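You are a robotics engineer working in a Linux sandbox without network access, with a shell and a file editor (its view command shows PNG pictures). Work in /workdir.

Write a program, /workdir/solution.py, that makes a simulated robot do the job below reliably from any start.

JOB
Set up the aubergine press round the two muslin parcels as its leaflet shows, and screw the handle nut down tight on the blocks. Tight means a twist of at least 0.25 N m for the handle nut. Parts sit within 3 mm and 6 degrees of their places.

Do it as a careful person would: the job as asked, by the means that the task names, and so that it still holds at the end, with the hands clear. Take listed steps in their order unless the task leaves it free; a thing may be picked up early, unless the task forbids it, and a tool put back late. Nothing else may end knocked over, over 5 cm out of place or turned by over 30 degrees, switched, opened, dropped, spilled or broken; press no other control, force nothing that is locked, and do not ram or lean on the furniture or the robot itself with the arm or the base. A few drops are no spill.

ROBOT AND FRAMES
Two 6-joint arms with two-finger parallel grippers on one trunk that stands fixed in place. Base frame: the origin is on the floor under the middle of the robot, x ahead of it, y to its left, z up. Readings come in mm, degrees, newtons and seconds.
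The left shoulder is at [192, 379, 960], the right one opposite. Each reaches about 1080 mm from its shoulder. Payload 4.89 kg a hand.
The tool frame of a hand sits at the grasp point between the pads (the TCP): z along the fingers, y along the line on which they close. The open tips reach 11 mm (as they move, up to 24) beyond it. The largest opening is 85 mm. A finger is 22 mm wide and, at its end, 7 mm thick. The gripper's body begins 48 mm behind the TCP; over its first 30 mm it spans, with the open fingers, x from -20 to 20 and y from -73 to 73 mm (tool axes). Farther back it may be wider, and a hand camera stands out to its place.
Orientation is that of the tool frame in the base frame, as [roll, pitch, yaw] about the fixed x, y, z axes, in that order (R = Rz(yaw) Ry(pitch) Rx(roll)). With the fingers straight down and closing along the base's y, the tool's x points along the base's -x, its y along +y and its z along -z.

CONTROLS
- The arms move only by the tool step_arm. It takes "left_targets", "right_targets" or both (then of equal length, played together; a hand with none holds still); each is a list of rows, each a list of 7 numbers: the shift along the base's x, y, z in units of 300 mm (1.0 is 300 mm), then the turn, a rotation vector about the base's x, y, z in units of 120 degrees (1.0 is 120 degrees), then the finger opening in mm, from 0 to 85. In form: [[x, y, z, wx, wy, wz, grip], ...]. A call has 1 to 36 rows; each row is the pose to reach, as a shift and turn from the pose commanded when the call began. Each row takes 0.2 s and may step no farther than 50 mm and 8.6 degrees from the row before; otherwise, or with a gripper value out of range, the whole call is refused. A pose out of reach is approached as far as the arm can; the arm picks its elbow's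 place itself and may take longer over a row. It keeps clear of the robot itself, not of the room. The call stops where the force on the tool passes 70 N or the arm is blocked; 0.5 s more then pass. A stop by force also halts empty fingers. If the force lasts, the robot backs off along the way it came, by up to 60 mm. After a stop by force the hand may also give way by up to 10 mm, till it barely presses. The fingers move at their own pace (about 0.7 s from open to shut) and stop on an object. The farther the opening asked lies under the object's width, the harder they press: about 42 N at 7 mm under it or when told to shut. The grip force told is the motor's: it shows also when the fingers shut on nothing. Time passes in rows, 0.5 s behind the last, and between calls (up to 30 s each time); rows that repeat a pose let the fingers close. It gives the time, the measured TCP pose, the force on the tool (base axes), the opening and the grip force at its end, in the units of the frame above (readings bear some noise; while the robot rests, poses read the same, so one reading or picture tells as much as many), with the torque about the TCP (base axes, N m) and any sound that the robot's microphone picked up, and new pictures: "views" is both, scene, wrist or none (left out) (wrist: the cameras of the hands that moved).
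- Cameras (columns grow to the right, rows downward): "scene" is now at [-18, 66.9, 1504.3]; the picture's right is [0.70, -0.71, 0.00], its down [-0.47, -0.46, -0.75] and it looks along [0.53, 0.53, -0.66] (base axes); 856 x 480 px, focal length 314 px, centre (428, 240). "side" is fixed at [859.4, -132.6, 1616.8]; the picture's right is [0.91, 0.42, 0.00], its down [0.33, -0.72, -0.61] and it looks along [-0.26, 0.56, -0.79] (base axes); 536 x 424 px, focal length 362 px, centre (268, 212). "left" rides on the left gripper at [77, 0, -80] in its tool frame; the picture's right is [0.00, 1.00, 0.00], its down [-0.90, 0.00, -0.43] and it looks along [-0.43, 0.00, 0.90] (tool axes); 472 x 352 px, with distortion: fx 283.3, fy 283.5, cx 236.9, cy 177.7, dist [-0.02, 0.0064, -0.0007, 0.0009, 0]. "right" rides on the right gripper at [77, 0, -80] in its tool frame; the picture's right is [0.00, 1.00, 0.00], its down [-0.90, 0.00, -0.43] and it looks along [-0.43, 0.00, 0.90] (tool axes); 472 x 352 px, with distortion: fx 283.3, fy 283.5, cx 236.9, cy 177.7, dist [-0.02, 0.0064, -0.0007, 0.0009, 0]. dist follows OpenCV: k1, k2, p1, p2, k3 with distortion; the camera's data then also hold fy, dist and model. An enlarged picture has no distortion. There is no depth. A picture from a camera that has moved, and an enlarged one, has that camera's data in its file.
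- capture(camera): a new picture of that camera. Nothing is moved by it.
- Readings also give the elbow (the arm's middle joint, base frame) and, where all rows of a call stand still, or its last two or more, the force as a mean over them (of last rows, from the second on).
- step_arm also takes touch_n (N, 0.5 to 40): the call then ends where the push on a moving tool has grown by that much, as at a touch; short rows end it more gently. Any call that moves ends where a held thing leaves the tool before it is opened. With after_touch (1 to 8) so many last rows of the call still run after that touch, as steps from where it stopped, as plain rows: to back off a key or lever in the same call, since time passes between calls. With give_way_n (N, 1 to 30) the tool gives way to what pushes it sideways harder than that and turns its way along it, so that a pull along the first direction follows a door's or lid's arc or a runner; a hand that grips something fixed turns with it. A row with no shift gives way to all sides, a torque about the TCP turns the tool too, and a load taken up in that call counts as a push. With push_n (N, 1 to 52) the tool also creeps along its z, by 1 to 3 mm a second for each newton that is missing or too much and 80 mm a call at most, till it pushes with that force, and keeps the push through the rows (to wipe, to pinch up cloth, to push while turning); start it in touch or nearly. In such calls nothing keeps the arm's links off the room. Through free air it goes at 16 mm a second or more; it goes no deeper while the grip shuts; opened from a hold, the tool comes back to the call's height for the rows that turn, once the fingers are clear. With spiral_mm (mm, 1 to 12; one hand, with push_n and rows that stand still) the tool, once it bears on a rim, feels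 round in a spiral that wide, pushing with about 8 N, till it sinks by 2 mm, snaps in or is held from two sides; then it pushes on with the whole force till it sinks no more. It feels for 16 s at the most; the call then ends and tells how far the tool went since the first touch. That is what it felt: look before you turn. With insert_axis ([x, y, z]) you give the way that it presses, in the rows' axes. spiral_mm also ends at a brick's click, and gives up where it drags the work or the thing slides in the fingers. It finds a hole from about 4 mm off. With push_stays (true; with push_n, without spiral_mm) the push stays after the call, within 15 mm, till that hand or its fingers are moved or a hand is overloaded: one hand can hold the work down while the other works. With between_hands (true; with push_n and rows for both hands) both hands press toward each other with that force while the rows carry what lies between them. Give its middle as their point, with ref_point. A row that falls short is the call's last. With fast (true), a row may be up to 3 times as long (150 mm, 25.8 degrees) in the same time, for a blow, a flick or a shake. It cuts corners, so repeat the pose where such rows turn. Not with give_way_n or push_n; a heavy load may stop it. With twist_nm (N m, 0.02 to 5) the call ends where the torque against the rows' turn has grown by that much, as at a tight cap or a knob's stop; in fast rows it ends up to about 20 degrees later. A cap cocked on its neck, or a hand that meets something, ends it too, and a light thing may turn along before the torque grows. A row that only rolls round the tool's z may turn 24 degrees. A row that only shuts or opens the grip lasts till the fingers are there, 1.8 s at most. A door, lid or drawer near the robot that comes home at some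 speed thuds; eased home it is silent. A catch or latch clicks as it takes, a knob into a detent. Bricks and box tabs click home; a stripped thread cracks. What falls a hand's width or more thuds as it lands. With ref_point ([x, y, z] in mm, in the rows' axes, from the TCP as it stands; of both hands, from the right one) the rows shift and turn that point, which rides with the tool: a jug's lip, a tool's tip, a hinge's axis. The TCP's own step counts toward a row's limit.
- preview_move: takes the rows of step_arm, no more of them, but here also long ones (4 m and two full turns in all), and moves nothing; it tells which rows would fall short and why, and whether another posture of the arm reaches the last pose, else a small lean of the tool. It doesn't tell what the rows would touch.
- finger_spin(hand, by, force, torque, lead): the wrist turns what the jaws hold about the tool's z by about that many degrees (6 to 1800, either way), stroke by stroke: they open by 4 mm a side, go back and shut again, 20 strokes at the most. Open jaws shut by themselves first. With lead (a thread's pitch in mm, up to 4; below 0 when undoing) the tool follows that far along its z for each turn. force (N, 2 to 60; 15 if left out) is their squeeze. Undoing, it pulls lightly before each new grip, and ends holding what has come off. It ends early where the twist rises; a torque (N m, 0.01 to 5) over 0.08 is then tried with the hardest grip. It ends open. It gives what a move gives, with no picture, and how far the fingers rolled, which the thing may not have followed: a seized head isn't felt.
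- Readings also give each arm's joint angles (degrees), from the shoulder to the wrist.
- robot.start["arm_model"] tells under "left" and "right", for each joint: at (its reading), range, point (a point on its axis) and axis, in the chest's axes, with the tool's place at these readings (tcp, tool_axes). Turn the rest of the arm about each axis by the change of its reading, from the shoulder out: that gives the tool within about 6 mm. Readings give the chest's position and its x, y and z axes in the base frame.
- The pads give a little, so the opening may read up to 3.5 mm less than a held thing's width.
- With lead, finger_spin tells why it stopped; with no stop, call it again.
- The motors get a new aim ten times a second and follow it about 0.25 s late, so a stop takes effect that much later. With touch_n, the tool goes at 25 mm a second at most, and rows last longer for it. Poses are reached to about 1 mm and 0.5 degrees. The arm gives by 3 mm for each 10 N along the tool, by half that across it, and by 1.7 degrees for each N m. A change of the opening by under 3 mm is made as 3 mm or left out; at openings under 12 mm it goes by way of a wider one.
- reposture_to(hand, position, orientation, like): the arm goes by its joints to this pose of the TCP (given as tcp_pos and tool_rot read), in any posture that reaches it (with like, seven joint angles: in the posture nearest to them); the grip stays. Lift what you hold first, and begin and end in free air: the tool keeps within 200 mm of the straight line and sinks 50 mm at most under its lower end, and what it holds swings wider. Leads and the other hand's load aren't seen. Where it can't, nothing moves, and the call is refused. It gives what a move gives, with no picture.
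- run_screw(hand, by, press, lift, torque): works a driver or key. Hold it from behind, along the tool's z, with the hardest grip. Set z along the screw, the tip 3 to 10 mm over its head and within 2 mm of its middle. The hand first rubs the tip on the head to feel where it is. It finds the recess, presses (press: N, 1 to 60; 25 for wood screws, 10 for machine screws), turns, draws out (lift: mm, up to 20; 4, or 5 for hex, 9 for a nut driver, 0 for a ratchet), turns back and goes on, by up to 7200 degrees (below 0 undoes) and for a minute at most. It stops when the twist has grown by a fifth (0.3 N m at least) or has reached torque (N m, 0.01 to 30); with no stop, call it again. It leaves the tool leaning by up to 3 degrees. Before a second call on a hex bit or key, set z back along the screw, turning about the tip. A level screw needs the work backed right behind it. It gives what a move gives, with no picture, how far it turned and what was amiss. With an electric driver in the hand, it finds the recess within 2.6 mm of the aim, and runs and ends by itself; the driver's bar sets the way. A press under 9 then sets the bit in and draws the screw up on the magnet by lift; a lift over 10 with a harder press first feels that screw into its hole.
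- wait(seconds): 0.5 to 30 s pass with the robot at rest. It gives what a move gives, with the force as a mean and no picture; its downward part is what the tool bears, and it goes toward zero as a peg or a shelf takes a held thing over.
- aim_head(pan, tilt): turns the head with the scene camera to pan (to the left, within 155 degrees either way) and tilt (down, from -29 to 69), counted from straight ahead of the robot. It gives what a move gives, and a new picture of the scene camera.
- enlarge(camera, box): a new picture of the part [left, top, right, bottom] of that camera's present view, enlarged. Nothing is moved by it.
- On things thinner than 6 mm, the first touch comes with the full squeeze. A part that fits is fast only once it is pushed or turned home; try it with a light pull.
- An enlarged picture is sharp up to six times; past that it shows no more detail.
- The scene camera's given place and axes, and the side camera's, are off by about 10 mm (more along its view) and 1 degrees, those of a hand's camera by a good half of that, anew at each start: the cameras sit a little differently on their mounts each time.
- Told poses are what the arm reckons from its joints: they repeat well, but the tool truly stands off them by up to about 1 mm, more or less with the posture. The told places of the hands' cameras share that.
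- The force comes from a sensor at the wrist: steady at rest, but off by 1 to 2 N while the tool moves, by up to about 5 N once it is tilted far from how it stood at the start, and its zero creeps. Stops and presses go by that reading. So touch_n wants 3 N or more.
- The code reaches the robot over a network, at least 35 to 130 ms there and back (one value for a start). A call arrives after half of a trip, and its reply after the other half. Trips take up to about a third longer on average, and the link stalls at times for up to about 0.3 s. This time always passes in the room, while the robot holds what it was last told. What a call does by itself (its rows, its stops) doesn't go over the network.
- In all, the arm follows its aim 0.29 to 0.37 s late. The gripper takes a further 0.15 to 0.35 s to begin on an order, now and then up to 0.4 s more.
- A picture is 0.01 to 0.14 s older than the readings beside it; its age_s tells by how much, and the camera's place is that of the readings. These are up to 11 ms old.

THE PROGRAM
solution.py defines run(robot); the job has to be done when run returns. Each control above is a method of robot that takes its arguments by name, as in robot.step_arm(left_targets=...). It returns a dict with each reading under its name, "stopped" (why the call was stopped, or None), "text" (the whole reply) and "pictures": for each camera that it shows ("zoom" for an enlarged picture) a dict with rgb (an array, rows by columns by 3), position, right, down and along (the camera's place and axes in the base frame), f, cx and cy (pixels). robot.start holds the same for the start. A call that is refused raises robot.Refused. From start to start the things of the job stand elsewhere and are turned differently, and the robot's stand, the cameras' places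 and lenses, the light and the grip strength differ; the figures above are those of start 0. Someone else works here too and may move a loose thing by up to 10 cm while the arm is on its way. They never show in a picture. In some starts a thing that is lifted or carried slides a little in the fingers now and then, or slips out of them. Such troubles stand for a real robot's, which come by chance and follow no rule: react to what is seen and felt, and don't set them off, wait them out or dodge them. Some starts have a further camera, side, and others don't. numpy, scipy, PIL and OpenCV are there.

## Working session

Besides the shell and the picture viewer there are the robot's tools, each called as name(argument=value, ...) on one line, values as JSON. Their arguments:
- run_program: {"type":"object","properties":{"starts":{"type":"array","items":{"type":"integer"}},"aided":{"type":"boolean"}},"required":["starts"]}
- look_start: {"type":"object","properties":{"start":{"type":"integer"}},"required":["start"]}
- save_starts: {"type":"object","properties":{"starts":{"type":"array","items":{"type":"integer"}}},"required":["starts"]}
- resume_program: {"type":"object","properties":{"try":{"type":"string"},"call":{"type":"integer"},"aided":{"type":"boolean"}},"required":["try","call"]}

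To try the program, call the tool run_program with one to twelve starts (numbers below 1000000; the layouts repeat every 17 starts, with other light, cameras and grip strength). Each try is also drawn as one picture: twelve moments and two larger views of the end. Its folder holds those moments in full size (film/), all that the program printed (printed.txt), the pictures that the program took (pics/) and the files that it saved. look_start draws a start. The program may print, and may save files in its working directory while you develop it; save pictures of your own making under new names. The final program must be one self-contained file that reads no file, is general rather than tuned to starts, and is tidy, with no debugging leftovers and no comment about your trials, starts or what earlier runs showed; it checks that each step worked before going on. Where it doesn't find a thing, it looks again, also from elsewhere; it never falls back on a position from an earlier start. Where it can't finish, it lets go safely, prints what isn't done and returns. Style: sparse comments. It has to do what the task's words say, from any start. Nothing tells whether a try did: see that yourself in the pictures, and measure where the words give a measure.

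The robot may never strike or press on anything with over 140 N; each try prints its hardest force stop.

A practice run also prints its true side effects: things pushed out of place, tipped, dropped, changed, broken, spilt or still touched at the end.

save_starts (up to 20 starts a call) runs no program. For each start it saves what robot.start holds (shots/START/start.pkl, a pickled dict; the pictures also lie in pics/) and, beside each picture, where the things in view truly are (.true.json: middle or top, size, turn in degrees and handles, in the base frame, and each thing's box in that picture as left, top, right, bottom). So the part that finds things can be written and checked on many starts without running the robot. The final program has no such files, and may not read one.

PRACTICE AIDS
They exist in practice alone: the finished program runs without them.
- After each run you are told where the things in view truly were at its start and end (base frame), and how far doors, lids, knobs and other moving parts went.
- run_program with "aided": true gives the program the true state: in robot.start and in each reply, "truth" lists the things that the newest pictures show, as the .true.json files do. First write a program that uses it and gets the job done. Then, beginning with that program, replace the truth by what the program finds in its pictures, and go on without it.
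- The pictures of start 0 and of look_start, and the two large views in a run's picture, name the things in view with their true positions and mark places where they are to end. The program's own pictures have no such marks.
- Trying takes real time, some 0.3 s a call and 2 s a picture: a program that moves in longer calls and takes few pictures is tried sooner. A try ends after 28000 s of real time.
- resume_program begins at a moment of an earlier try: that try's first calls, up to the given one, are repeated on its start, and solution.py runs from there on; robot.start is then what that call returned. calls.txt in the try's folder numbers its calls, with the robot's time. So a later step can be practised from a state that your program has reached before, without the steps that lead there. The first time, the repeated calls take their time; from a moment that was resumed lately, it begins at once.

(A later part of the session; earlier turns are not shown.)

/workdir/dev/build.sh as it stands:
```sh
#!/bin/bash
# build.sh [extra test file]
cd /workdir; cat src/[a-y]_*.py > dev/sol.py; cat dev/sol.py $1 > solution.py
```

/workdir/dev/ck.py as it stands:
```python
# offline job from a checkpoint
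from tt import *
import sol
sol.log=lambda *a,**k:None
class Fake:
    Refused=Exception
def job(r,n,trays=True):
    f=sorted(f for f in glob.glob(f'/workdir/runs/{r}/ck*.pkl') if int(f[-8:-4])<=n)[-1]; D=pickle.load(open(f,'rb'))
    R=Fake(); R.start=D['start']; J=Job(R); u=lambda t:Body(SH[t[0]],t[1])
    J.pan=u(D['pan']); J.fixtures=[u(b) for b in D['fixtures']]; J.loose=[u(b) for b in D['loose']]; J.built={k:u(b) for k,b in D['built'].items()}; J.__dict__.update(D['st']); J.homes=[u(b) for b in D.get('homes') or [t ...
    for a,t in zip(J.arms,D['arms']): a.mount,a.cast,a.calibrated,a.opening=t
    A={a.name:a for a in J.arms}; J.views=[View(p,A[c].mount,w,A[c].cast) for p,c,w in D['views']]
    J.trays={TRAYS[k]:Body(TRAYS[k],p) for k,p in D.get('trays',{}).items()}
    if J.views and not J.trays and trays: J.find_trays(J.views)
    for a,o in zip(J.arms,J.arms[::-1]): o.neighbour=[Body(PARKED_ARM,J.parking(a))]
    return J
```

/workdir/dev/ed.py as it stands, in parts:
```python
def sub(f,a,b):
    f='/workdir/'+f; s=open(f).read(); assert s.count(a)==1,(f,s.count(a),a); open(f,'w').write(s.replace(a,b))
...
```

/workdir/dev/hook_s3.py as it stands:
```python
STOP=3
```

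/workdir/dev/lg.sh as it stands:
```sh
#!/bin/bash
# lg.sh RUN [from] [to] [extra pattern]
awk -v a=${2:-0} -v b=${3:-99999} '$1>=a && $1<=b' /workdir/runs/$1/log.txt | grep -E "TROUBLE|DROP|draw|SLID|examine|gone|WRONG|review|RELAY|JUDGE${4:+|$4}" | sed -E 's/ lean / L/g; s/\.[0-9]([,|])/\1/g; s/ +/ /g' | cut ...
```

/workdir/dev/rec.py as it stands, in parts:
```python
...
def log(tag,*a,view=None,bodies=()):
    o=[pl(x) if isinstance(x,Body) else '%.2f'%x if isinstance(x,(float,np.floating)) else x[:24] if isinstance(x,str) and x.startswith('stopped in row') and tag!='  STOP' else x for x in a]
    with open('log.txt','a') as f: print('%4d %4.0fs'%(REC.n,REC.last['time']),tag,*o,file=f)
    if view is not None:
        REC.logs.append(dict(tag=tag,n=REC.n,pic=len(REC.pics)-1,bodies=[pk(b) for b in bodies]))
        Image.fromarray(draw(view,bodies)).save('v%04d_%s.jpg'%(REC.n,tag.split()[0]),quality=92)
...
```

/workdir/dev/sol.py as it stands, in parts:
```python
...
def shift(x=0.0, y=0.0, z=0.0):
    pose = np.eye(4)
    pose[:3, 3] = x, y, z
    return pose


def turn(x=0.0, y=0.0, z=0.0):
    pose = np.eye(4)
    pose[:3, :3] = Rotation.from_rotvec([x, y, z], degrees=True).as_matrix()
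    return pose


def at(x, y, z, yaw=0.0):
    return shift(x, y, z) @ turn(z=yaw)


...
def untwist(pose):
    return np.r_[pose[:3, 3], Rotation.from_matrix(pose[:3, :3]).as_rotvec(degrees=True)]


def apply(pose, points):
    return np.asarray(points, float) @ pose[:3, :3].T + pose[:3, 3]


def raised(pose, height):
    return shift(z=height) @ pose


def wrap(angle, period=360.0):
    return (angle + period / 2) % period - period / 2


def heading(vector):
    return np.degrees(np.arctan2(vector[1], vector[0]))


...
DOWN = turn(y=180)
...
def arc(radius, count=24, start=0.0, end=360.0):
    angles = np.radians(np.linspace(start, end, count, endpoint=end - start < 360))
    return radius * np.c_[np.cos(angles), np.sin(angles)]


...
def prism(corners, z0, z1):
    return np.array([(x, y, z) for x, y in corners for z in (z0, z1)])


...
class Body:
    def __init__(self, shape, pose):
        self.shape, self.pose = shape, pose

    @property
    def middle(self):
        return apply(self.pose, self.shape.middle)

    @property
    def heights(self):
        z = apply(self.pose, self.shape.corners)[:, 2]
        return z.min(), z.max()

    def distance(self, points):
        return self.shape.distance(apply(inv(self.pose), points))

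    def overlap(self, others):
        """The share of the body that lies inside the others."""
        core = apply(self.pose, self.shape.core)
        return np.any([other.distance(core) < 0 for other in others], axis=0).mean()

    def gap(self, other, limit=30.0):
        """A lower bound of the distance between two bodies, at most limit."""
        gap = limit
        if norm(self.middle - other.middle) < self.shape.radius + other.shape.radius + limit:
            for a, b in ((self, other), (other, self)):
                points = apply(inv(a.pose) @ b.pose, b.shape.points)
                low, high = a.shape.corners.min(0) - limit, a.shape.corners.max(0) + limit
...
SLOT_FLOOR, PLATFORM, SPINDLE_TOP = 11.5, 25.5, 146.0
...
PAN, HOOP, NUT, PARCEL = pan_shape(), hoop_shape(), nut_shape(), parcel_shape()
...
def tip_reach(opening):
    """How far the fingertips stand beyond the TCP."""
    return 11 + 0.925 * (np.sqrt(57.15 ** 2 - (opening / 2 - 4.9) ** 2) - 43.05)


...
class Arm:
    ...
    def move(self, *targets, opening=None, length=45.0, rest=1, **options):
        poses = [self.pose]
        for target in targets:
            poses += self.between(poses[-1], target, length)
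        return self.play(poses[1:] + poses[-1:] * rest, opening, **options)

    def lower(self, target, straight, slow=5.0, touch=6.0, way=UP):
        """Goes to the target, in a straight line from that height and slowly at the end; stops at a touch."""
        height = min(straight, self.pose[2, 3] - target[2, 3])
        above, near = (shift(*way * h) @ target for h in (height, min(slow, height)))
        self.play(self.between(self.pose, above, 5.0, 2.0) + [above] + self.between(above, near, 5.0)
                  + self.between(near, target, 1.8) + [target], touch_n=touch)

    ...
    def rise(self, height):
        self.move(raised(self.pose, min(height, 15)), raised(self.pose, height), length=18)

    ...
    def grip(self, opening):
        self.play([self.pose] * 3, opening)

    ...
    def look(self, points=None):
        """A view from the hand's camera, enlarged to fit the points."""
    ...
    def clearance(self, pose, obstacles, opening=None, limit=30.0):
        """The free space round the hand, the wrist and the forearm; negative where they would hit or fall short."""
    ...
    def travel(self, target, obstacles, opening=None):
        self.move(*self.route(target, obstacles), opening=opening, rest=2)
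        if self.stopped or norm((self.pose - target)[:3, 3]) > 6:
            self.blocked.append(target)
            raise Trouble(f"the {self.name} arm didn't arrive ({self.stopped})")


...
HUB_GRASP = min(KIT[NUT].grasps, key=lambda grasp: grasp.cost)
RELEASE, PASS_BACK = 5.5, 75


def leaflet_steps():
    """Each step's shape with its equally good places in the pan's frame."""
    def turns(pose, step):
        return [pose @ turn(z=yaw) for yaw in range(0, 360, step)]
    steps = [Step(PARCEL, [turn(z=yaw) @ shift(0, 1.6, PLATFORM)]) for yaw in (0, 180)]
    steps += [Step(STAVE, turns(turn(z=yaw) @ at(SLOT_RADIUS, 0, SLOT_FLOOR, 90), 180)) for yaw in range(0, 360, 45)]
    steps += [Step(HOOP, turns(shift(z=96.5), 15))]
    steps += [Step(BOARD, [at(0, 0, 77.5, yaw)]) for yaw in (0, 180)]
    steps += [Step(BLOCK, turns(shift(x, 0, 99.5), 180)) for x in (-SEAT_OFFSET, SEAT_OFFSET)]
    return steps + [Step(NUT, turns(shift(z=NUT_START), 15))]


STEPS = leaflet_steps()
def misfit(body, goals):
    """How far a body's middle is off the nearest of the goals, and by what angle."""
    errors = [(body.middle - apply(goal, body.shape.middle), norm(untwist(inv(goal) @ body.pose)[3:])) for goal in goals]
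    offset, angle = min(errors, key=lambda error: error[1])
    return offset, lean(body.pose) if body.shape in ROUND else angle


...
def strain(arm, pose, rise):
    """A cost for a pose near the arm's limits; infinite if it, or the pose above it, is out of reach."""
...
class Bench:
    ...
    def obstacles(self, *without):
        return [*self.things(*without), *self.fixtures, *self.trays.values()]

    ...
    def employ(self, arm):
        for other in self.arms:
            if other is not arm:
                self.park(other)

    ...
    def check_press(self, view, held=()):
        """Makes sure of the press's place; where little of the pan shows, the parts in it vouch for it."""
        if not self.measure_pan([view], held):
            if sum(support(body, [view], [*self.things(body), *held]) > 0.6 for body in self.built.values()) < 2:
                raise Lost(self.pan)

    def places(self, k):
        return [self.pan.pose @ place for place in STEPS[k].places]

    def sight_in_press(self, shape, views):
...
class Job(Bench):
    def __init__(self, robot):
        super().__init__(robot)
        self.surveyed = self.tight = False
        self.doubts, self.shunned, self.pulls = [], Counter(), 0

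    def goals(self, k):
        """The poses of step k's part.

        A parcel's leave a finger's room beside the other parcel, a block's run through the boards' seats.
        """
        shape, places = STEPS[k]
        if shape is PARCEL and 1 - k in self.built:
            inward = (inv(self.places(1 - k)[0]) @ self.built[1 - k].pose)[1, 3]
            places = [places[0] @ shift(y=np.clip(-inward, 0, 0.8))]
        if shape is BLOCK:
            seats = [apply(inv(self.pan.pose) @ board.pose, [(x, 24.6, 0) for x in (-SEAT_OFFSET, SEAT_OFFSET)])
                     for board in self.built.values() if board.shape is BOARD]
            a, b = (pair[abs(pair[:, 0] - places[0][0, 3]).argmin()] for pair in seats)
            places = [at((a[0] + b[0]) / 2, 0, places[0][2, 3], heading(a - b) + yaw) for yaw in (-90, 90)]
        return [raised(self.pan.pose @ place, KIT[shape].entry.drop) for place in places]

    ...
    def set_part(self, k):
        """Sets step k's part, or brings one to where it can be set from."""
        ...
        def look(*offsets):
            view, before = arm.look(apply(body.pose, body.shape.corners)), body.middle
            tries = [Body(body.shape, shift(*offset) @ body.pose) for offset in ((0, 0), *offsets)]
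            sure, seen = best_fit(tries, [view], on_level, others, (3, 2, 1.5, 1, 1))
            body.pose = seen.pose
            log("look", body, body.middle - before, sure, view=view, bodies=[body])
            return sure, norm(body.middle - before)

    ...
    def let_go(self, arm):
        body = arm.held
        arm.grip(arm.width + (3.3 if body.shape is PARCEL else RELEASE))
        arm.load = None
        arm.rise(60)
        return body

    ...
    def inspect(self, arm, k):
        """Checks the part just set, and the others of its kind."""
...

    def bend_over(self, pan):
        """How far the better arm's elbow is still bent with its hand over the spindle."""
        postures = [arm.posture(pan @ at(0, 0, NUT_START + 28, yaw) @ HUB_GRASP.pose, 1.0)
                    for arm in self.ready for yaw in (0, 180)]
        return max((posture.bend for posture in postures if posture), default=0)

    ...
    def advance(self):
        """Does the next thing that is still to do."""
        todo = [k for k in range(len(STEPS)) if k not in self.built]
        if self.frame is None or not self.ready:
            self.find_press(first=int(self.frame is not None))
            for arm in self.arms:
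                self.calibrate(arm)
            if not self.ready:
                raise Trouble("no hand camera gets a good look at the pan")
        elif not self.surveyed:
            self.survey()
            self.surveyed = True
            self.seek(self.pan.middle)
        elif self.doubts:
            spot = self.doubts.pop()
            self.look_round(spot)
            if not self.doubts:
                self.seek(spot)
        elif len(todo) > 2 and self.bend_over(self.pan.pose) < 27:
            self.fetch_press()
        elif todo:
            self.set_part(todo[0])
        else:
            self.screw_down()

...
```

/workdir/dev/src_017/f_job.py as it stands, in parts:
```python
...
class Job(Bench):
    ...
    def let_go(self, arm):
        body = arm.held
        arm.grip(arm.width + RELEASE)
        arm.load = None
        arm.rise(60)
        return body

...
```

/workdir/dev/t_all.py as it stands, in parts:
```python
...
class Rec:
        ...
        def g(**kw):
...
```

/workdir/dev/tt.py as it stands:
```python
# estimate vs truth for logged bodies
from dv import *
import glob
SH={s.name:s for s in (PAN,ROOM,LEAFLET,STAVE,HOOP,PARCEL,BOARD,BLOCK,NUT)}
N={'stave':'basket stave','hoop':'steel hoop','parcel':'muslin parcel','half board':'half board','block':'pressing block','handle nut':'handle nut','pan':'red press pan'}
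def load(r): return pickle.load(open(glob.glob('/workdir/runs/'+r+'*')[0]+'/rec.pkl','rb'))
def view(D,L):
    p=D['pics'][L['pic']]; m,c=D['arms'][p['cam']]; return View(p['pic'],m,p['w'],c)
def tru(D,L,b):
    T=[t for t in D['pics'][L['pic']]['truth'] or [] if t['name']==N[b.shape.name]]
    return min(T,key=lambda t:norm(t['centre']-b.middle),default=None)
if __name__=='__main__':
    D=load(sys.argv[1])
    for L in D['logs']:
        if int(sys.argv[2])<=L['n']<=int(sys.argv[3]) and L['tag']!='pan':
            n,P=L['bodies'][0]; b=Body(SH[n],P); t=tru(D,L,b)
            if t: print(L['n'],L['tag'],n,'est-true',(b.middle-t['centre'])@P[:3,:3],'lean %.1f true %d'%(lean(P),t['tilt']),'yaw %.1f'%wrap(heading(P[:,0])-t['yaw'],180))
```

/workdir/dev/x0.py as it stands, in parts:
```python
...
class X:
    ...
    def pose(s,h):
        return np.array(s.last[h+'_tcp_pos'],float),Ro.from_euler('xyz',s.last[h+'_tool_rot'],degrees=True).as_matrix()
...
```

```bash
cd /workdir/dev; grep -h JUDGE ../runs/*/log.txt | grep -o "half.*" | tail -12; cat > p2.py <<'E'
import glob,pickle,sys,numpy as np
from sol import *
for r in sorted(glob.glob('../runs/034_*')+glob.glob('../runs/040*')+glob.glob('../runs/024_*')):
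    D=pickle.load(open(sorted(glob.glob(r+'/ck*.pkl'))[-1],'rb'))
    if len(D['built'])>=15:
        o=[]
        for k in (10,11,12,13,14):
            b=Body(STEPS[k].shape,inv(D['pan'][1])@D['built'][k][1]); d,a=misfit(b,STEPS[k].places)
            o.append('%4.1f %4.1f |%3.1f| %3.1f°'%(d[0],d[1],norm(d[:2]),a))
        print(r[8:],*o,sep='  ; ')
E
python3 p2.py; ls ../shots | head -30; python3 -c "
import json,glob
f=sorted(glob.glob('../shots/0/**/*.true.json',recursive=True));print(f)
T=json.load(open(f[0]));print(T if isinstance(T,dict) and 0 else json.dumps(T)[:1500])"
```

```text
half b x2 338.6/7; block x2 242.8/24
half b x2 1.3/1; block x2 1.8/1
half b x2 338.8/6; block x2 243.3/23
half b x2 338.4/7; block x2 241.5/24
half b x2 1.4/1; block x2 1.2/3
half b x2 1.5/1; block x2 1.7/2
half b x2 328.3/1; block x2 234.1/1
half b x2 332.2/170; block x2 252.4/10
half b x2 313.7/176; block x2 242.9/4
half b x2 351.4/168; block x2 243.2/12
half b x2 1.4/1; block x2 2.0/2
half b x2 313.7/176; block x2 242.9/4
024_start28  ;  0.1  1.0 |1.0| 0.1°  ;  0.2 -0.2 |0.3| 0.3°  ;  0.5 -0.1 |0.6| 0.6°  ; -1.7 -0.5 |1.8| 1.7°  ; -0.6 -0.3 |0.7| 1.0°
024_start29  ; -0.2  0.0 |0.2| 0.2°  ; -0.0  0.1 |0.1| 0.4°  ;  0.0  0.2 |0.2| 0.5°  ; -1.2  1.3 |1.8| 0.4°  ; -0.6  0.3 |0.7| 0.1°
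024_start30  ; -0.7 -0.0 |0.7| 0.2°  ; -0.2  0.6 |0.6| 0.2°  ;  0.4  0.9 |1.0| 0.6°  ;  0.2 -0.1 |0.2| 0.9°  ; -0.9 -0.4 |1.0| 0.8°
024_start31  ; -1.0 -0.3 |1.1| 0.4°  ;  0.3 -1.2 |1.3| 0.6°  ; -0.0  0.1 |0.1| 0.3°  ; -0.6 -0.8 |1.0| 0.3°  ; -0.1  0.1 |0.2| 0.2°
024_start32  ;  1.0 -0.9 |1.3| 0.1°  ;  0.0 -0.2 |0.2| 0.2°  ; -0.0  0.4 |0.4| 0.2°  ; -1.8 -0.0 |1.8| 1.1°  ; -0.5  1.5 |1.6| 1.0°
024_start33  ;  0.3 -0.2 |0.4| 0.4°  ;  0.3 -1.0 |1.1| 0.5°  ;  0.1  0.0 |0.1| 0.3°  ; -0.5 -0.9 |1.0| 0.9°  ; -0.1 -0.2 |0.2| 0.4°
034_start34  ; -1.2 -0.1 |1.2| 0.2°  ; -0.7  0.3 |0.7| 1.0°  ; -0.1  0.4 |0.4| 0.5°  ; -0.1  0.4 |0.4| 0.3°  ;  0.3  0.5 |0.6| 1.0°
034_start36  ; -1.2 -0.1 |1.2| 0.4°  ; -0.7  0.7 |1.0| 0.6°  ; -0.5  0.8 |0.9| 0.4°  ;  0.4 -0.0 |0.4| 1.0°  ; -0.9  0.6 |1.1| 0.4°
034_start37  ; -0.2 -0.3 |0.3| 0.1°  ; -0.8  1.2 |1.4| 0.5°  ; -0.1  0.7 |0.7| 0.3°  ;  1.1 -0.4 |1.2| 1.4°  ;  0.3 -0.0 |0.3| 0.8°
034_start38  ; -1.0 -0.3 |1.1| 0.3°  ; -0.1 -1.1 |1.1| 0.4°  ;  0.3 -0.9 |1.0| 0.8°  ;  0.6 -0.4 |0.7| 0.8°  ;  0.1 -0.6 |0.6| 0.8°
034_start40  ; -0.0 -0.9 |0.9| 0.3°  ; -0.4  0.9 |1.0| 0.7°  ;  0.2  0.6 |0.6| 0.4°  ;  0.1  0.2 |0.2| 0.4°  ;  0.5 -0.3 |0.6| 1.0°
034_start41  ;  0.1 -0.2 |0.2| 0.1°  ;  0.1 -0.2 |0.2| 0.5°  ;  0.2  0.6 |0.6| 0.5°  ;  0.9 -0.1 |0.9| 0.2°  ;  0.2 -0.7 |0.8| 0.8°
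034_start42  ; -0.3  0.8 |0.9| 0.0°  ;  0.3 -0.6 |0.7| 0.2°  ; -0.1  0.5 |0.5| 0.5°  ;  0.4 -1.1 |1.2| 0.1°  ;  1.2 -0.5 |1.3| 0.5°
034_start43  ; -0.2 -0.4 |0.5| 0.1°  ; -0.0  0.1 |0.1| 0.2°  ;  0.4 -0.1 |0.4| 0.4°  ;  1.0 -0.4 |1.1| 0.9°  ;  0.2  0.4 |0.4| 1.0°
034_start44  ; -1.0  0.7 |1.2| 0.3°  ;  0.4 -1.4 |1.5| 0.2°  ; -0.2 -0.2 |0.3| 0.4°  ;  1.4 -0.4 |1.5| 1.1°  ;  0.0 -0.4 |0.4| 0.4°
034_start45  ;  0.6  0.1 |0.6| 0.3°  ;  0.3 -0.8 |0.9| 0.6°  ;  0.5 -0.4 |0.6| 0.7°  ;  1.2  0.4 |1.3| 0.7°  ;  1.0 -0.4 |1.1| 0.2°
040_start46  ;  0.3 -1.3 |1.3| 0.2°  ;  0.2  0.6 |0.7| 0.9°  ; -0.8  1.0 |1.3| 0.4°  ;  0.7  0.7 |1.0| 1.7°  ; -0.0  0.5 |0.5| 1.2°
040_start47  ; -0.6 -0.9 |1.1| 0.0°  ;  0.1 -0.6 |0.6| 0.3°  ;  0.2 -0.1 |0.2| 0.6°  ;  0.8  0.1 |0.8| 0.2°  ;  0.7  0.2 |0.7| 0.1°
040_start48  ; -0.9  1.0 |1.3| 0.2°  ; -0.0 -1.5 |1.5| 0.4°  ; -0.3  0.4 |0.5| 0.5°  ; -0.2  0.5 |0.5| 0.3°  ; -0.6  0.4 |0.7| 0.3°
040_start49  ;  0.4 -0.5 |0.6| 0.1°  ; -0.6 -1.1 |1.3| 0.7°  ; -0.4  0.3 |0.5| 0.1°  ; -0.1  0.1 |0.1| 0.4°  ; -0.3  0.2 |0.3| 0.3°
040_start50  ; -0.5 -0.4 |0.6| 0.4°  ;  0.1 -0.4 |0.4| 0.4°  ;  0.4  0.6 |0.7| 0.5°  ;  0.2  0.5 |0.6| 0.4°  ;  0.4  0.6 |0.7| 0.2°
040_start51  ;  0.5  0.1 |0.5| 0.1°  ;  0.0  0.7 |0.7| 0.9°  ;  0.3  0.1 |0.4| 0.5°  ;  0.8  0.1 |0.8| 0.7°  ;  0.6  0.4 |0.7| 0.3°
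040_start52  ;  1.7  0.6 |1.8| 0.1°  ; -0.2  1.1 |1.1| 0.4°  ;  0.8  0.9 |1.2| 0.5°  ;  0.1  0.5 |0.6| 2.1°  ;  0.3  0.1 |0.3| 1.1°
040_start54  ;  0.6 -1.4 |1.5| 0.5°  ;  0.4  0.9 |1.0| 0.8°  ; -0.1  0.8 |0.8| 0.4°  ;  1.4 -0.8 |1.6| 1.2°  ; -0.2  0.8 |0.8| 1.0°
040_start55  ; -0.2 -0.6 |0.6| 0.3°  ; -0.7  0.4 |0.8| 0.8°  ;  1.0  0.7 |1.2| 0.6°  ;  0.3  0.7 |0.8| 1.7°  ;  0.4 -0.1 |0.4| 2.1°
040_start56  ;  0.1  0.0 |0.1| 0.1°  ; -0.4  0.5 |0.6| 0.9°  ;  0.1  1.2 |1.2| 0.5°  ;  0.8 -0.5 |0.9| 0.4°  ; -0.2  0.5 |0.6| 0.6°
040_start57  ; -0.6 -0.4 |0.7| 0.2°  ; -0.1  0.7 |0.7| 0.8°  ; -0.1  0.7 |0.7| 0.4°  ;  1.1 -0.5 |1.2| 0.8°  ;  0.8  0.3 |0.9| 0.2°
0
1
10
11
12
13
14
15
16
2
3
4
5
6
7
8
9
['../shots/0/pics/000_left.true.json', '../shots/0/pics/000_right.true.json', '../shots/0/pics/000_scene.true.json', '../shots/0/pics/000_side.true.json']
{"time_s": 0.0, "things": [{"name": "red press pan", "centre": [696.0, 438.0, 813.0], "size": [173.0, 190.0, 146.0], "yaw": -39.0, "tilt": 0, "foot_top_z": [740.0, 886.0], "box": [11, 264, 73, 309]}, {"name": "basket stave", "centre": [398.0, 667.0, 795.0], "size": [32.0, 12.0, 100.0], "yaw": 91.0, "tilt": 0, "foot_top_z": [745.0, 845.0], "box": [130, 150, 171, 186]}, {"name": "basket stave", "centre": [563.0, 682.0, 795.0], "size": [32.0, 12.0, 100.0], "yaw": 152.0, "tilt": 0, "foot_top_z": [745.0, 845.0], "box": [161, 232, 186, 288]}, {"name": "basket stave", "centre": [547.0, 644.0, 795.0], "size": [32.0, 12.0, 100.0], "yaw": -41.0, "tilt": 0, "foot_top_z": [745.0, 845.0], "box": [136, 228, 164, 279]}, {"name": "basket stave", "centre": [541.0, 496.0, 795.0], "size": [32.0, 12.0, 100.0], "yaw": -124.0, "tilt": 0, "foot_top_z": [745.0, 845.0], "box": [30, 222, 85, 276]}, {"name": "basket stave", "centre": [573.0, 823.0, 790.0], "size":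 [32.0, 12.0, 100.0], "yaw": -137.0, "tilt": 0, "foot_top_z": [740.0, 840.0], "box": [249, 234, 271, 288]}, {"name": "basket stave", "centre": [504.0, 728.0, 795.0], "size": [32.0, 12.0, 100.0], "yaw": 27.0, "tilt": 0, "foot_top_z": [745.0, 845.0], "box": [187, 202, 211, 257]}, {"name": "basket stave", "centre": [626.0, 773.0, 790.0], "size": [32.0, 12.0, 100.0], "yaw": -141.0, "tilt": 0, "foot_top_z": [740.0, 840.0], "box": [220, 257, 239, 312]}, {"name": "basket stave", "centre": [639.0, 657.0, 795.0], "size": [32.0, 12.0, 100.0], "yaw": -41
```

```bash
cd /workdir/dev; cp -r ../src src_042; cat ed.py; cat > p3.py <<'E'
from ck import *
for r in sorted(glob.glob('../runs/034_*')+glob.glob('../runs/040*')+glob.glob('../runs/024_*')):
    r=r[8:]
    n=[int(c[-8:-4]) for c in sorted(glob.glob(f'../runs/{r}/ck*.pkl')) if len(pickle.load(open(c,'rb'))['built'])==2]
    if not n: continue
    J=job(r,n[0],False); o=[]
    for k in (0,1):
        place=J.pan.pose@turn(z=180*k)@shift(z=PLATFORM)
        c=[]
        for tilt in (7,14):
          for roll in (0,180):
            p=place@shift(0,43.2,8)@turn(z=90)@turn(y=tilt)@shift(x=11)@DOWN@turn(z=roll)@shift(z=-tip_reach(0))
            out=shift(*place[:3,1]*12)@p
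            c.append(min((max(strain(a,p,70),strain(a,out,70)) if min(a.clearance(q,J.obstacles(J.built[k]),0) for q in (p,out))>0 else np.inf) for a in J.ready))
        o.append(np.array(c))
    print(r,'%4.0f'%wrap(heading(J.pan.pose[:,1])-heading(J.frame[:,1])),*o)
E
python3 p3.py
```

```text
def sub(f,a,b):
    f='/workdir/'+f; s=open(f).read(); assert s.count(a)==1,(f,s.count(a),a); open(f,'w').write(s.replace(a,b))
def cut(f,a,b,new):
    f='/workdir/'+f; s=open(f).read(); i=s.index(a); j=s.index(b,i) if b else len(s); open(f,'w').write(s[:i]+new+s[j:])
A,B,C,D,E,F=['src/'+n+'.py' for n in('a_shapes','b_vision','c_search','d_arm','e_grasps','f_job')]
024_start28 -176 [inf  0. inf  0.] [inf inf inf inf]
024_start29   11 [inf inf inf inf] [inf  0. inf  0.]
024_start30  172 [inf  0. inf  0.] [inf inf inf inf]
024_start31   85 [inf  0. inf inf] [inf  0. inf  0.]
024_start32 -105 [inf  0. inf  0.] [inf  0. inf inf]
024_start33   -2 [ inf 1.37  inf 2.85] [inf  0. inf  0.]
034_start34    5 [ inf 0.95  inf 0.99] [inf  0. inf  0.]
034_start35   -0 [inf inf inf inf] [inf  0. inf  0.]
034_start36   -4 [ inf 3.53  inf  inf] [inf  0. inf  0.]
034_start37   -1 [ inf 4.09  inf  inf] [inf  0. inf  0.]
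034_start38    8 [inf inf inf inf] [inf  0. inf  0.]
034_start39    6 [inf inf inf inf] [inf  0. inf  0.]
034_start40    1 [inf inf inf inf] [inf  0. inf  0.]
034_start41  -12 [inf inf inf inf] [inf  0. inf  0.]
034_start42 -177 [inf  0. inf  0.] [inf inf inf inf]
034_start43 -167 [inf  0. inf  0.] [inf inf inf inf]
034_start44  177 [inf  0. inf  0.] [inf inf inf inf]
034_start45  179 [inf  0. inf  0.] [ inf 3.48  inf  inf]
040_start46    7 [inf inf inf inf] [inf  0. inf  0.]
040_start47  173 [inf  0. inf  0.] [inf inf inf inf]
040_start48   81 [inf  0. inf inf] [inf  0. inf  0.]
040_start49 -105 [inf  0. inf  0.] [ inf 0.13  inf  inf]
040_start50   -3 [ inf 1.37  inf 2.9 ] [inf  0. inf  0.]
040_start51    3 [ inf 0.96  inf 1.01] [inf  0. inf  0.]
040_start52    2 [inf inf inf inf] [inf  0. inf  0.]
040_start54   -2 [ inf 4.13  inf  inf] [inf  0. inf  0.]
040_start55    8 [inf inf inf inf] [inf  0. inf  0.]
040_start56    6 [inf inf inf inf] [inf  0. inf  0.]
040_start57   -1 [inf inf inf inf] [inf  0. inf  0.]
```

```bash
cd /workdir/dev; cat > e8.py <<'E'
from ed import *
sub(E,"turn(z=yaw) @ shift(0, 1.6, PLATFORM)","at(0, 0, PLATFORM, yaw)")
sub(E,"key=lambda error: error[1])","key=lambda error: norm(error[0]) + error[1])")
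sub(E,"RELEASE, PASS_BACK = 5.5, 75\n","""RELEASE, PASS_BACK, FINGER_ROOM = 5.5, 75, 4.5
# The tool in a parcel's frame, with the side of its shut fingertips low on the round wall.
PUSH = at(0, 43.2, 8, 90) @ turn(y=7) @ at(11, 0, 0, 180) @ DOWN @ shift(z=-tip_reach(0))
""")
sub(F,'''    def places(self, k):
        return [self.pan.pose @ place for place in STEPS[k].places]
''','''    @property
    def front(self):
        """The step of the parcel on the robot's side of the pan."""
        return int(self.pan.pose[:3, 1] @ self.pan.middle > 0)

    def places(self, k):
        """Step k's places; till the staves go in, the front parcel may wait farther out."""
        places = [self.pan.pose @ place for place in STEPS[k].places]
        if k == self.front and len(self.built) <= 2:
            places += [places[0] @ shift(y=share * FINGER_ROOM) for share in (0.5, 1)]
        return places

    def outward(self, k):
        """How far a parcel stands outside its place."""
        return (inv(self.places(k)[0]) @ self.built[k].pose @ shift(*PARCEL.middle))[1, 3] - PARCEL.middle[1]
''')
sub(F,'''            inward = (inv(self.places(1 - k)[0]) @ self.built[1 - k].pose)[1, 3]
            places = [places[0] @ shift(y=np.clip(-inward, 0, 0.8))]
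''','''            room = np.clip(FINGER_ROOM - self.outward(1 - k), 0, FINGER_ROOM + 1 if k == self.front else 1)
            places = [places[0] @ shift(y=room)]
''')
sub(F,"self.doubts, self.shunned, self.pulls = [], Counter(), 0","self.doubts, self.shunned, self.pulls, self.pushes = [], Counter(), 0, 0")
sub(F,"arm.grip(arm.width + (3.3 if body.shape is PARCEL else RELEASE))","arm.grip(arm.width + RELEASE)")
sub(F,'''    def bend_over(self, pan):''','''    def push_in(self, k):
        """Slides a parcel into its place, across the room that was left for a finger."""
        def pushing(gap):
            return self.places(k)[0] @ shift(y=gap) @ PUSH

        self.pushes += 1
        arm = min(self.ready, key=lambda a: strain(a, pushing(13), 70))
        self.employ(arm)
        arm.travel(raised(pushing(13), 70), self.obstacles(), opening=0)
        self.check_press(arm.look(apply(self.pan.pose, prism(arc(95), 0, 55))))
        arm.lower(pushing(13), 70)
        if not arm.stopped:
            arm.move(pushing(0), length=2, rest=2, touch_n=8)
            log("pushed", self.outward(k), untwist(inv(pushing(0)) @ arm.pose), arm.force, arm.stopped)
            arm.move(pushing(8), length=4)
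        arm.rise(70)
        arm.grip(60)
        self.inspect(arm, k)

    def bend_over(self, pan):''')
sub(F,'''        elif todo:
            self.set_part(todo[0])
''','''        elif todo and todo[0] == self.front and 1 - self.front in todo:
            self.set_part(1 - self.front)
        elif sorted(self.built) == [0, 1] and self.outward(self.front) > 1.3 and self.pushes < 5:
            self.push_in(self.front)
        elif todo:
            self.set_part(todo[0])
''')
E
python3 e8.py; sed -i 's/            if sh is PARCEL: G=\[g@shift(0,-1.6,0) for g in G\]\n//' rec.py; grep -n "1.6" rec.py ../src/*.py | head
```

```text
rec.py:78:            if sh is PARCEL: G=[g@shift(0,-1.6,0) for g in G]
../src/a_shapes.py:223:SLOT_FLOOR, PLATFORM, SPINDLE_TOP = 11.5, 25.5, 146.0
```

```bash
cd /workdir/dev; python3 - <<'E'
from ed import *
sub(F,'''        elif todo and todo[0] == self.front and 1 - self.front in todo:
''','''        elif 1 - self.front in todo:
''')
sub('dev/rec.py',"            if sh is PARCEL: G=[g@shift(0,-1.6,0) for g in G]\n","")
E
cat rec.py hook_s3.py > t_all.py; ./build.sh dev/t_all.py; python3 -c "import sys; sys.path.insert(0,'..'); import solution"
```

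```text
(no output)
```

run_program(starts=[47,48,49,56])

```text
start 47: the program ran to its end; ended at 281 s after 118 calls; force stops 0; side effects: none; picture: runs/043_start47/film.png
truly, at the start (base frame, mm): red press pan middle [830.0, -111.0, 813.0], turned 82.0 degrees; basket stave middle [896.0, 183.0, 795.0], turned -112.0 degrees; basket stave middle [884.0, 109.0, 795.0], turned -132.0 degrees; basket stave middle [737.0, 246.0, 795.0], turned -102.0 degrees; basket stave middle [710.0, 43.0, 795.0], turned -152.0 degrees; basket stave middle [920.0, 240.0, 795.0], turned -90.0 degrees; basket stave middle [824.0, 211.0, 795.0], turned -85.0 degrees; basket stave middle [988.0, 224.0, 790.0], turned -135.0 degrees; basket stave middle [949.0, 47.0, 795.0], turned 96.0 degrees; steel hoop middle [737.0, 150.0, 754.0], turned -90.0 degrees; muslin parcel middle [876.0, -306.0, 771.0], turned -89.0 degrees; half board middle [807.0, -307.0, 758.0], turned -89.0 degrees; pressing block middle [705.0, -275.0, 757.0], turned -89.0 degrees; muslin parcel middle [878.0, -422.0, 771.0], turned -89.0 degrees; half board middle [809.0, -423.0, 758.0], turned -89.0 degrees; pressing block middle [706.0, -327.0, 757.0], turned -89.0 degrees
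truly, at the end (base frame, mm): red press pan middle [830.0, -111.0, 813.0], turned 82.0 degrees; basket stave middle [896.0, 183.0, 795.0], turned -112.0 degrees; basket stave middle [884.0, 109.0, 795.0], turned -132.0 degrees; basket stave middle [737.0, 246.0, 795.0], turned -102.0 degrees; basket stave middle [710.0, 43.0, 795.0], turned -152.0 degrees; basket stave middle [920.0, 240.0, 795.0], turned -90.0 degrees; basket stave middle [829.0, -56.0, 802.0], turned 172.0 degrees; basket stave middle [988.0, 224.0, 790.0], turned -135.0 degrees; basket stave middle [949.0, 47.0, 795.0], turned 96.0 degrees; steel hoop middle [737.0, 150.0, 754.0], turned -90.0 degrees; muslin parcel middle [797.0, -106.0, 792.0], turned 84.0 degrees; half board middle [807.0, -307.0, 758.0], turned -89.0 degrees; pressing block middle [705.0, -275.0, 757.0], turned -89.0 degrees; muslin parcel middle [846.0, -112.0, 792.0], turned -97.0 degrees; half board middle [809.0, -423.0, 758.0], turned -89.0 degrees; pressing block middle [706.0, -327.0, 757.0], turned -89.0 degrees
reached 3 ['a parcel seems to sit wrong']

start 48: the program ran to its end; ended at 226 s after 101 calls; force stops 0; side effects: none; picture: runs/043_start48/film.png
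truly, at the start (base frame, mm): red press pan middle [763.0, -63.0, 813.0], turned -8.0 degrees; basket stave middle [834.0, 302.0, 795.0], turned -88.0 degrees; basket stave middle [989.0, 216.0, 790.0], turned -129.0 degrees; basket stave middle [803.0, 115.0, 795.0], turned 45.0 degrees; basket stave middle [744.0, 102.0, 795.0], turned 151.0 degrees; basket stave middle [989.0, 270.0, 790.0], turned 176.0 degrees; basket stave middle [907.0, 245.0, 795.0], turned -88.0 degrees; basket stave middle [883.0, 105.0, 795.0], turned -71.0 degrees; basket stave middle [938.0, 132.0, 795.0], turned 73.0 degrees; steel hoop middle [725.0, 208.0, 754.0], turned -88.0 degrees; muslin parcel middle [902.0, -282.0, 771.0], turned -87.0 degrees; half board middle [832.0, -285.0, 758.0], turned -87.0 degrees; pressing block middle [667.0, -318.0, 757.0], turned 175.0 degrees; muslin parcel middle [908.0, -408.0, 771.0], turned -75.0 degrees; half board middle [837.0, -401.0, 758.0], turned -87.0 degrees; pressing block middle [731.0, -323.0, 757.0], turned 148.0 degrees
truly, at the end (base frame, mm): red press pan middle [763.0, -63.0, 813.0], turned -8.0 degrees; basket stave middle [834.0, 302.0, 795.0], turned -88.0 degrees; basket stave middle [989.0, 216.0, 790.0], turned -129.0 degrees; basket stave middle [803.0, 115.0, 795.0], turned 45.0 degrees; basket stave middle [744.0, 102.0, 795.0], turned 151.0 degrees; basket stave middle [989.0, 270.0, 790.0], turned 176.0 degrees; basket stave middle [907.0, 245.0, 795.0], turned -88.0 degrees; basket stave middle [883.0, 105.0, 795.0], turned -71.0 degrees; basket stave middle [817.0, -62.0, 802.0], turned 82.0 degrees; steel hoop middle [725.0, 208.0, 754.0], turned -88.0 degrees; muslin parcel middle [760.0, -78.0,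 792.0], turned 172.0 degrees; half board middle [832.0, -285.0, 758.0], turned -87.0 degrees; pressing block middle [667.0, -318.0, 757.0], turned 175.0 degrees; muslin parcel middle [766.0, -30.0, 792.0], turned -9.0 degrees; half board middle [838.0, -401.0, 758.0], turned -87.0 degrees; pressing block middle [731.0, -323.0, 757.0], turned 148.0 degrees
reached 3 []

start 49: the program ran to its end; ended at 298 s after 130 calls; force stops 0; side effects: none; picture: runs/043_start49/film.png
truly, at the start (base frame, mm): red press pan middle [859.0, -28.0, 813.0], turned -179.0 degrees; basket stave middle [841.0, 323.0, 795.0], turned -88.0 degrees; basket stave middle [885.0, 263.0, 795.0], turned -88.0 degrees; basket stave middle [944.0, 192.0, 795.0], turned -76.0 degrees; basket stave middle [877.0, 157.0, 795.0], turned 114.0 degrees; basket stave middle [879.0, 208.0, 795.0], turned -83.0 degrees; basket stave middle [987.0, 271.0, 790.0], turned -90.0 degrees; basket stave middle [915.0, 205.0, 795.0], turned -88.0 degrees; basket stave middle [766.0, 127.0, 795.0], turned -64.0 degrees; steel hoop middle [728.0, 254.0, 754.0], turned 106.0 degrees; muslin parcel middle [882.0, -242.0, 771.0], turned -89.0 degrees; half board middle [813.0, -242.0, 758.0], turned -89.0 degrees; pressing block middle [711.0, -209.0, 757.0], turned -89.0 degrees; muslin parcel middle [883.0, -358.0, 771.0], turned -89.0 degrees; half board middle [814.0, -358.0, 758.0], turned -89.0 degrees; pressing block middle [712.0, -261.0, 757.0], turned -89.0 degrees
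truly, at the end (base frame, mm): red press pan middle [822.0, -28.0, 813.0], turned 166.0 degrees; basket stave middle [841.0, 323.0, 795.0], turned -88.0 degrees; basket stave middle [768.0, -24.0, 802.0], turned 76.0 degrees; basket stave middle [944.0, 192.0, 795.0], turned -76.0 degrees; basket stave middle [877.0, 157.0, 795.0], turned 114.0 degrees; basket stave middle [879.0, 208.0, 795.0], turned -83.0 degrees; basket stave middle [987.0, 271.0, 790.0], turned -90.0 degrees; basket stave middle [915.0, 205.0, 795.0], turned -88.0 degrees; basket stave middle [766.0, 127.0, 795.0], turned -64.0 degrees; steel hoop middle [728.0, 254.0, 754.0], turned 106.0 degrees; muslin parcel middle [814.0, -61.0, 792.0], turned 166.0 degrees; half board middle [813.0, -242.0, 758.0], turned -89.0 degrees; pressing block middle [711.0, -209.0, 757.0], turned -89.0 degrees; muslin parcel middle [826.0, -13.0, 792.0], turned -15.0 degrees; half board middle [814.0, -358.0, 758.0], turned -89.0 degrees; pressing block middle [712.0, -261.0, 757.0], turned -89.0 degrees
reached 3 []

start 56: the program ran to its end; ended at 244 s after 111 calls; force stops 0; side effects: none; picture: runs/043_start56/film.png
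truly, at the start (base frame, mm): red press pan middle [818.0, 27.0, 813.0], turned -82.0 degrees; basket stave middle [876.0, 322.0, 795.0], turned -41.0 degrees; basket stave middle [883.0, 204.0, 795.0], turned 75.0 degrees; basket stave middle [846.0, 261.0, 795.0], turned -91.0 degrees; basket stave middle [845.0, 201.0, 795.0], turned -91.0 degrees; basket stave middle [789.0, 364.0, 795.0], turned 7.0 degrees; basket stave middle [808.0, 403.0, 795.0], turned -12.0 degrees; basket stave middle [875.0, 268.0, 795.0], turned 77.0 degrees; basket stave middle [915.0, 200.0, 795.0], turned -91.0 degrees; steel hoop middle [727.0, 249.0, 754.0], turned -63.0 degrees; muslin parcel middle [894.0, -186.0, 771.0], turned -92.0 degrees; half board middle [811.0, -177.0, 758.0], turned 91.0 degrees; pressing block middle [725.0, -146.0, 757.0], turned -92.0 degrees; muslin parcel middle [890.0, -302.0, 771.0], turned -92.0 degrees; half board middle [821.0, -299.0, 758.0], turned -92.0 degrees; pressing block middle [723.0, -198.0, 757.0], turned -92.0 degrees
truly, at the end (base frame, mm): red press pan middle [818.0, 27.0, 813.0], turned -82.0 degrees; basket stave middle [876.0, 322.0, 795.0], turned -41.0 degrees; basket stave middle [883.0, 204.0, 795.0], turned 75.0 degrees; basket stave middle [846.0, 261.0, 795.0], turned -91.0 degrees; basket stave middle [845.0, 201.0, 795.0], turned -91.0 degrees; basket stave middle [834.0, -25.0, 802.0], turned 8.0 degrees; basket stave middle [808.0, 403.0, 795.0], turned -12.0 degrees; basket stave middle [875.0, 268.0, 795.0], turned 77.0 degrees; basket stave middle [915.0, 200.0, 795.0], turned -91.0 degrees; steel hoop middle [727.0, 249.0, 754.0], turned -63.0 degrees; muslin parcel middle [851.0, 31.0, 792.0],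 turned -81.0 degrees; half board middle [811.0, -177.0, 758.0], turned 91.0 degrees; pressing block middle [725.0, -146.0, 757.0], turned -92.0 degrees; muslin parcel middle [802.0, 24.0, 792.0], turned 97.0 degrees; half board middle [821.0, -299.0, 758.0], turned -92.0 degrees; pressing block middle [723.0, -198.0, 757.0], turned -92.0 degrees
reached 3 ['a parcel seems to sit wrong']
```

```bash
cd /workdir/dev; for s in 47 48 49 56; do echo == $s; ./lg.sh 043_start$s 0 999 "pushed|seat|placed|other|in press|^ *[0-9]+ +[0-9]+s pan"; done
```

```text
== 47
 50 134s pan [-0.53 0.6 0.03] 0.87
 52 139s pan [ 0.1 -0.29 0.18] 0.90
 52 139s seat [-0.22 -0.3 0. ] 0.21 height 0.25 0.79
 55 143s pan [-0.15 -0.12 -0.16] 0.91
 55 143s placed 1 [-0.35 -0.21 -0.04] 0.38 0.95
 65 162s pan [ 0.33 -0.55 -0.08] 0.95
 67 167s pan [-0.11 0.25 0.17] 0.92
 67 167s seat [0.13 0.27 0. ] 0.17 height 0.62 0.82
 70 171s pan [ 0.2 0.02 -0.13] 0.86
 70 171s other 1 [-0.18 0.22 -0.03] 0.43 0.87
 70 171s placed 0 [-0.22 -0.21 0.03] 0.83 0.97
 73 180s pan [-0.7 -0.19 -0.04] 0.88
 75 187s pushed 4.70 [-0.01 0.17 0.83 0.37 -0.3 -0.24] [ 0.1 -0.2 0. ] None
 79 193s pan [-0.05 0.1 0.08] 0.93
 79 193s other 1 [ 0.54 1.12 -0.01] 4.15 0.88
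 79 193s placed 0 [ 0. -0.1 0.05] 0.43 0.49
 79 193s TROUBLE a parcel seems to sit wrong
 97 226s pan [-0.19 -0.18 -0.04] 0.82
 97 226s in press parcel(795,-106,791|83.5 L0.5) 0.85 [0.09 0.14 0.19] 1.11
 97 226s in press parcel(845,-112,791|-96.0 L0.9) 0.73 [-0.25 0.68 0.21] 1.79
 97 226s review 2 14
 97 226s gone stave(966,33,761|-137.1 L90.0)
 104 249s examine stave(949,47,795|95.9 L0.0) 0.92 stave(948,46,793|97.1 L1.0) 0.77 0.65
 113 271s pan [-1. 0.05 0.06] 0.85
 115 277s pan [0.11 0.01 0.03] 0.82
 115 277s seat [ 0.22 -0.17 0. ] 0.19 height 0.42 0.79
 118 281s pan [-0.11 0.35 0.12] 0.87
 118 281s placed 2 [ 1.11 -0.12 -0. ] 0.59 0.87
== 48
 51 129s pan [-0.29 -0.78 0.06] 0.93
 53 135s pan [ 0.5 -0.29 0.27] 0.81
 53 135s seat [-0.34 0.19 0. ] 0.40 height 0.73 0.87
 56 138s pan [-0.8 0.7 -0.19] 0.89
 56 138s placed 0 [-0.16 -0.4 0.04] 0.65 0.93
 65 156s pan [ 0.32 1.01 -0.1 ] 0.87
 67 161s pan [ 0.27 -0.07 -0.02] 0.78
 67 161s seat [-0.12 0.28 0. ] 0.29 height 0.37 0.90
 70 165s pan [-0.09 -0.48 0.04] 0.94
 70 165s other 0 [-1.12 -0. 0.08] 0.84 0.82
 70 165s placed 1 [-0.02 0.19 0.06] 0.50 0.96
 72 170s pan [ 0.04 0.31 -0.07] 0.94
 74 177s pushed 4.31 [-0.23 0.31 -0.41 -0.08 0.1 0.16] [ 0. -0.3 -0.4] None
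 78 182s pan [-0.11 -0.06 -0.08] 0.97
 78 182s other 0 [-1.49 0.75 0.13] 1.00 0.83
 78 182s placed 1 [-0.48 0.75 0.1 ] 0.56 0.57
 80 184s pan [-0.08 0.12 0.04] 0.94
 82 191s pushed 1.57 [ 0.18 0.25 -0.25 0.01 0.2 0.12] [-0.3 0.4 -0.4] None
 86 196s pan [ 0.14 0.01 -0.02] 0.97
 86 196s other 0 [-1.59 0.83 0.15] 1.18 0.88
 86 196s placed 1 [-0.71 -0.36 0.15] 0.44 0.58
 96 217s pan [-0.74 -1.48 0.06] 0.89
 98 223s pan [ 0.43 0.31 -0.04] 0.88
 98 223s seat [ 0.04 -0.19 0. ] 0.28 height 0.76 0.60
 101 226s pan [-0.23 -0.39 -0.01] 0.83
 101 226s placed 2 [ 0.3 -0.07 -0.04] 0.26 0.98
== 49
 50 136s pan [ 0.73 -0.24 -0.33] 0.91
 70 180s pan [ 0.03 -0.18 0.19] 0.78
 70 180s review 0 16
 79 197s pan [ 0.02 0.42 -0.2 ] 0.77
 81 202s pan [-0.04 -0.53 0.01] 0.77
 81 202s seat [-0.12 -0.19 0. ] 0.19 height 0.24 0.82
 84 206s pan [ 0.27 -0.02 0.14] 0.87
 84 206s placed 1 [ 0.31 -0.82 -0. ] 0.72 0.93
 93 224s pan [ 0.11 -0.81 -0.04] 0.90
 95 229s pan [-0.1 0.02 -0.28] 0.83
 95 229s seat [0.16 0.59 0. ] 0.40 height 1.03 0.75
 98 233s pan [0.16 0.22 0.26] 0.87
 98 233s other 1 [-0.52 -0.24 0.05] 0.53 0.86
 98 233s placed 0 [ 0.13 -0.08 0.18] 0.56 0.95
 100 237s pan [-0.33 0.17 0.04] 0.95
 102 244s pushed 4.54 [-0.32 0.05 0.19 0.02 -0. 0.17] [-0.7 -1.4 -0.4] None
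 106 250s pan [ 0.12 -0.17 -0.01] 0.96
 106 250s other 1 [ 0.6 -0.46 0.09] 3.15 0.93
 106 250s placed 0 [-0.21 -0.34 0.21] 0.37 0.58
 108 252s pan [-0.07 -0.1 0.02] 0.94
 110 259s pushed 2.63 [ 0.7 0.21 -0.91 0.02 -0. 0.18] [-1. -0.7 -0.5] None
 114 264s pan [0.06 0.38 0. ] 0.92
 114 264s other 1 [ 0.39 -0.38 0.12] 2.87 0.91
 114 264s placed 0 [-0.5 -0.88 0.26] 0.68 0.62
 125 289s pan [-0.29 0.16 -0.06] 0.92
 127 295s pan [ 0.2 0.07 -0.03] 0.95
 127 295s seat [ 0.32 -0.4 0. ] 0.10 height 0.85 0.90
 130 298s pan [-0.08 -0.16 0.02] 0.90
 130 298s placed 2 [ 0.17 -0.41 0.01] 0.10 0.88
== 56
 51 127s pan [-0.3 -1.24 -0.05] 0.83
 53 132s pan [0.22 0.42 0.44] 0.84
 53 132s seat [-0.64 -0.72 0. ] 0.16 height 0.73 0.79
 56 136s pan [ 0.48 0.49 -0.44] 0.87
 56 136s placed 0 [-0.91 -0.99 -0.05] 0.24 0.83
 66 158s pan [-0.43 0.86 0.15] 0.91
 68 163s pan [-0.1 -0.4 -0.09] 0.95
 68 163s seat [ 0.53 -0.28 0. ] 0.08 height 0.46 0.82
 71 167s pan [0.27 0.09 0.1 ] 0.85
 71 167s other 0 [-0.85 -0.59 -0.06] 1.22 0.78
 71 167s placed 1 [-0.25 -0.32 -0.04] 0.49 0.96
 74 175s pan [-0.19 -1.19 -0.13] 0.97
 76 182s pushed 4.79 [ 0.29 0.17 -0.26 0.02 -0.4 0.16] [-0.6 0.3 -0.6] None
 80 187s pan [-0.16 0.34 -0.04] 0.97
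 80 187s other 0 [-0.6 1.16 -0.04] 5.43 0.89 WRONG
 80 187s placed 1 [-0.55 -0.25 -0. ] 0.57 0.53
 80 187s TROUBLE a parcel seems to sit wrong
 97 213s pan [0.21 0.13 0.01] 0.78
 97 213s in press parcel(800,24,791|97.6 L0.4) 0.83 [-0.19 -0.04 -0.19] 0.40
 97 213s in press parcel(850,31,791|-81.1 L0.3) 0.71 [-0.99 -0.25 -0.02] 1.40
 97 213s review 2 14
 106 235s pan [-0.9 -0.03 -0.07] 0.92
 108 240s pan [-0.08 -0.42 -0.05] 0.89
 108 240s seat [ 0.76 0.2 -0. ] 0.16 height 0.01 0.80
 111 244s pan [0.06 0.19 0.05] 0.90
 111 244s placed 2 [ 0.29 0.38 -0. ] 0.20 0.95
```

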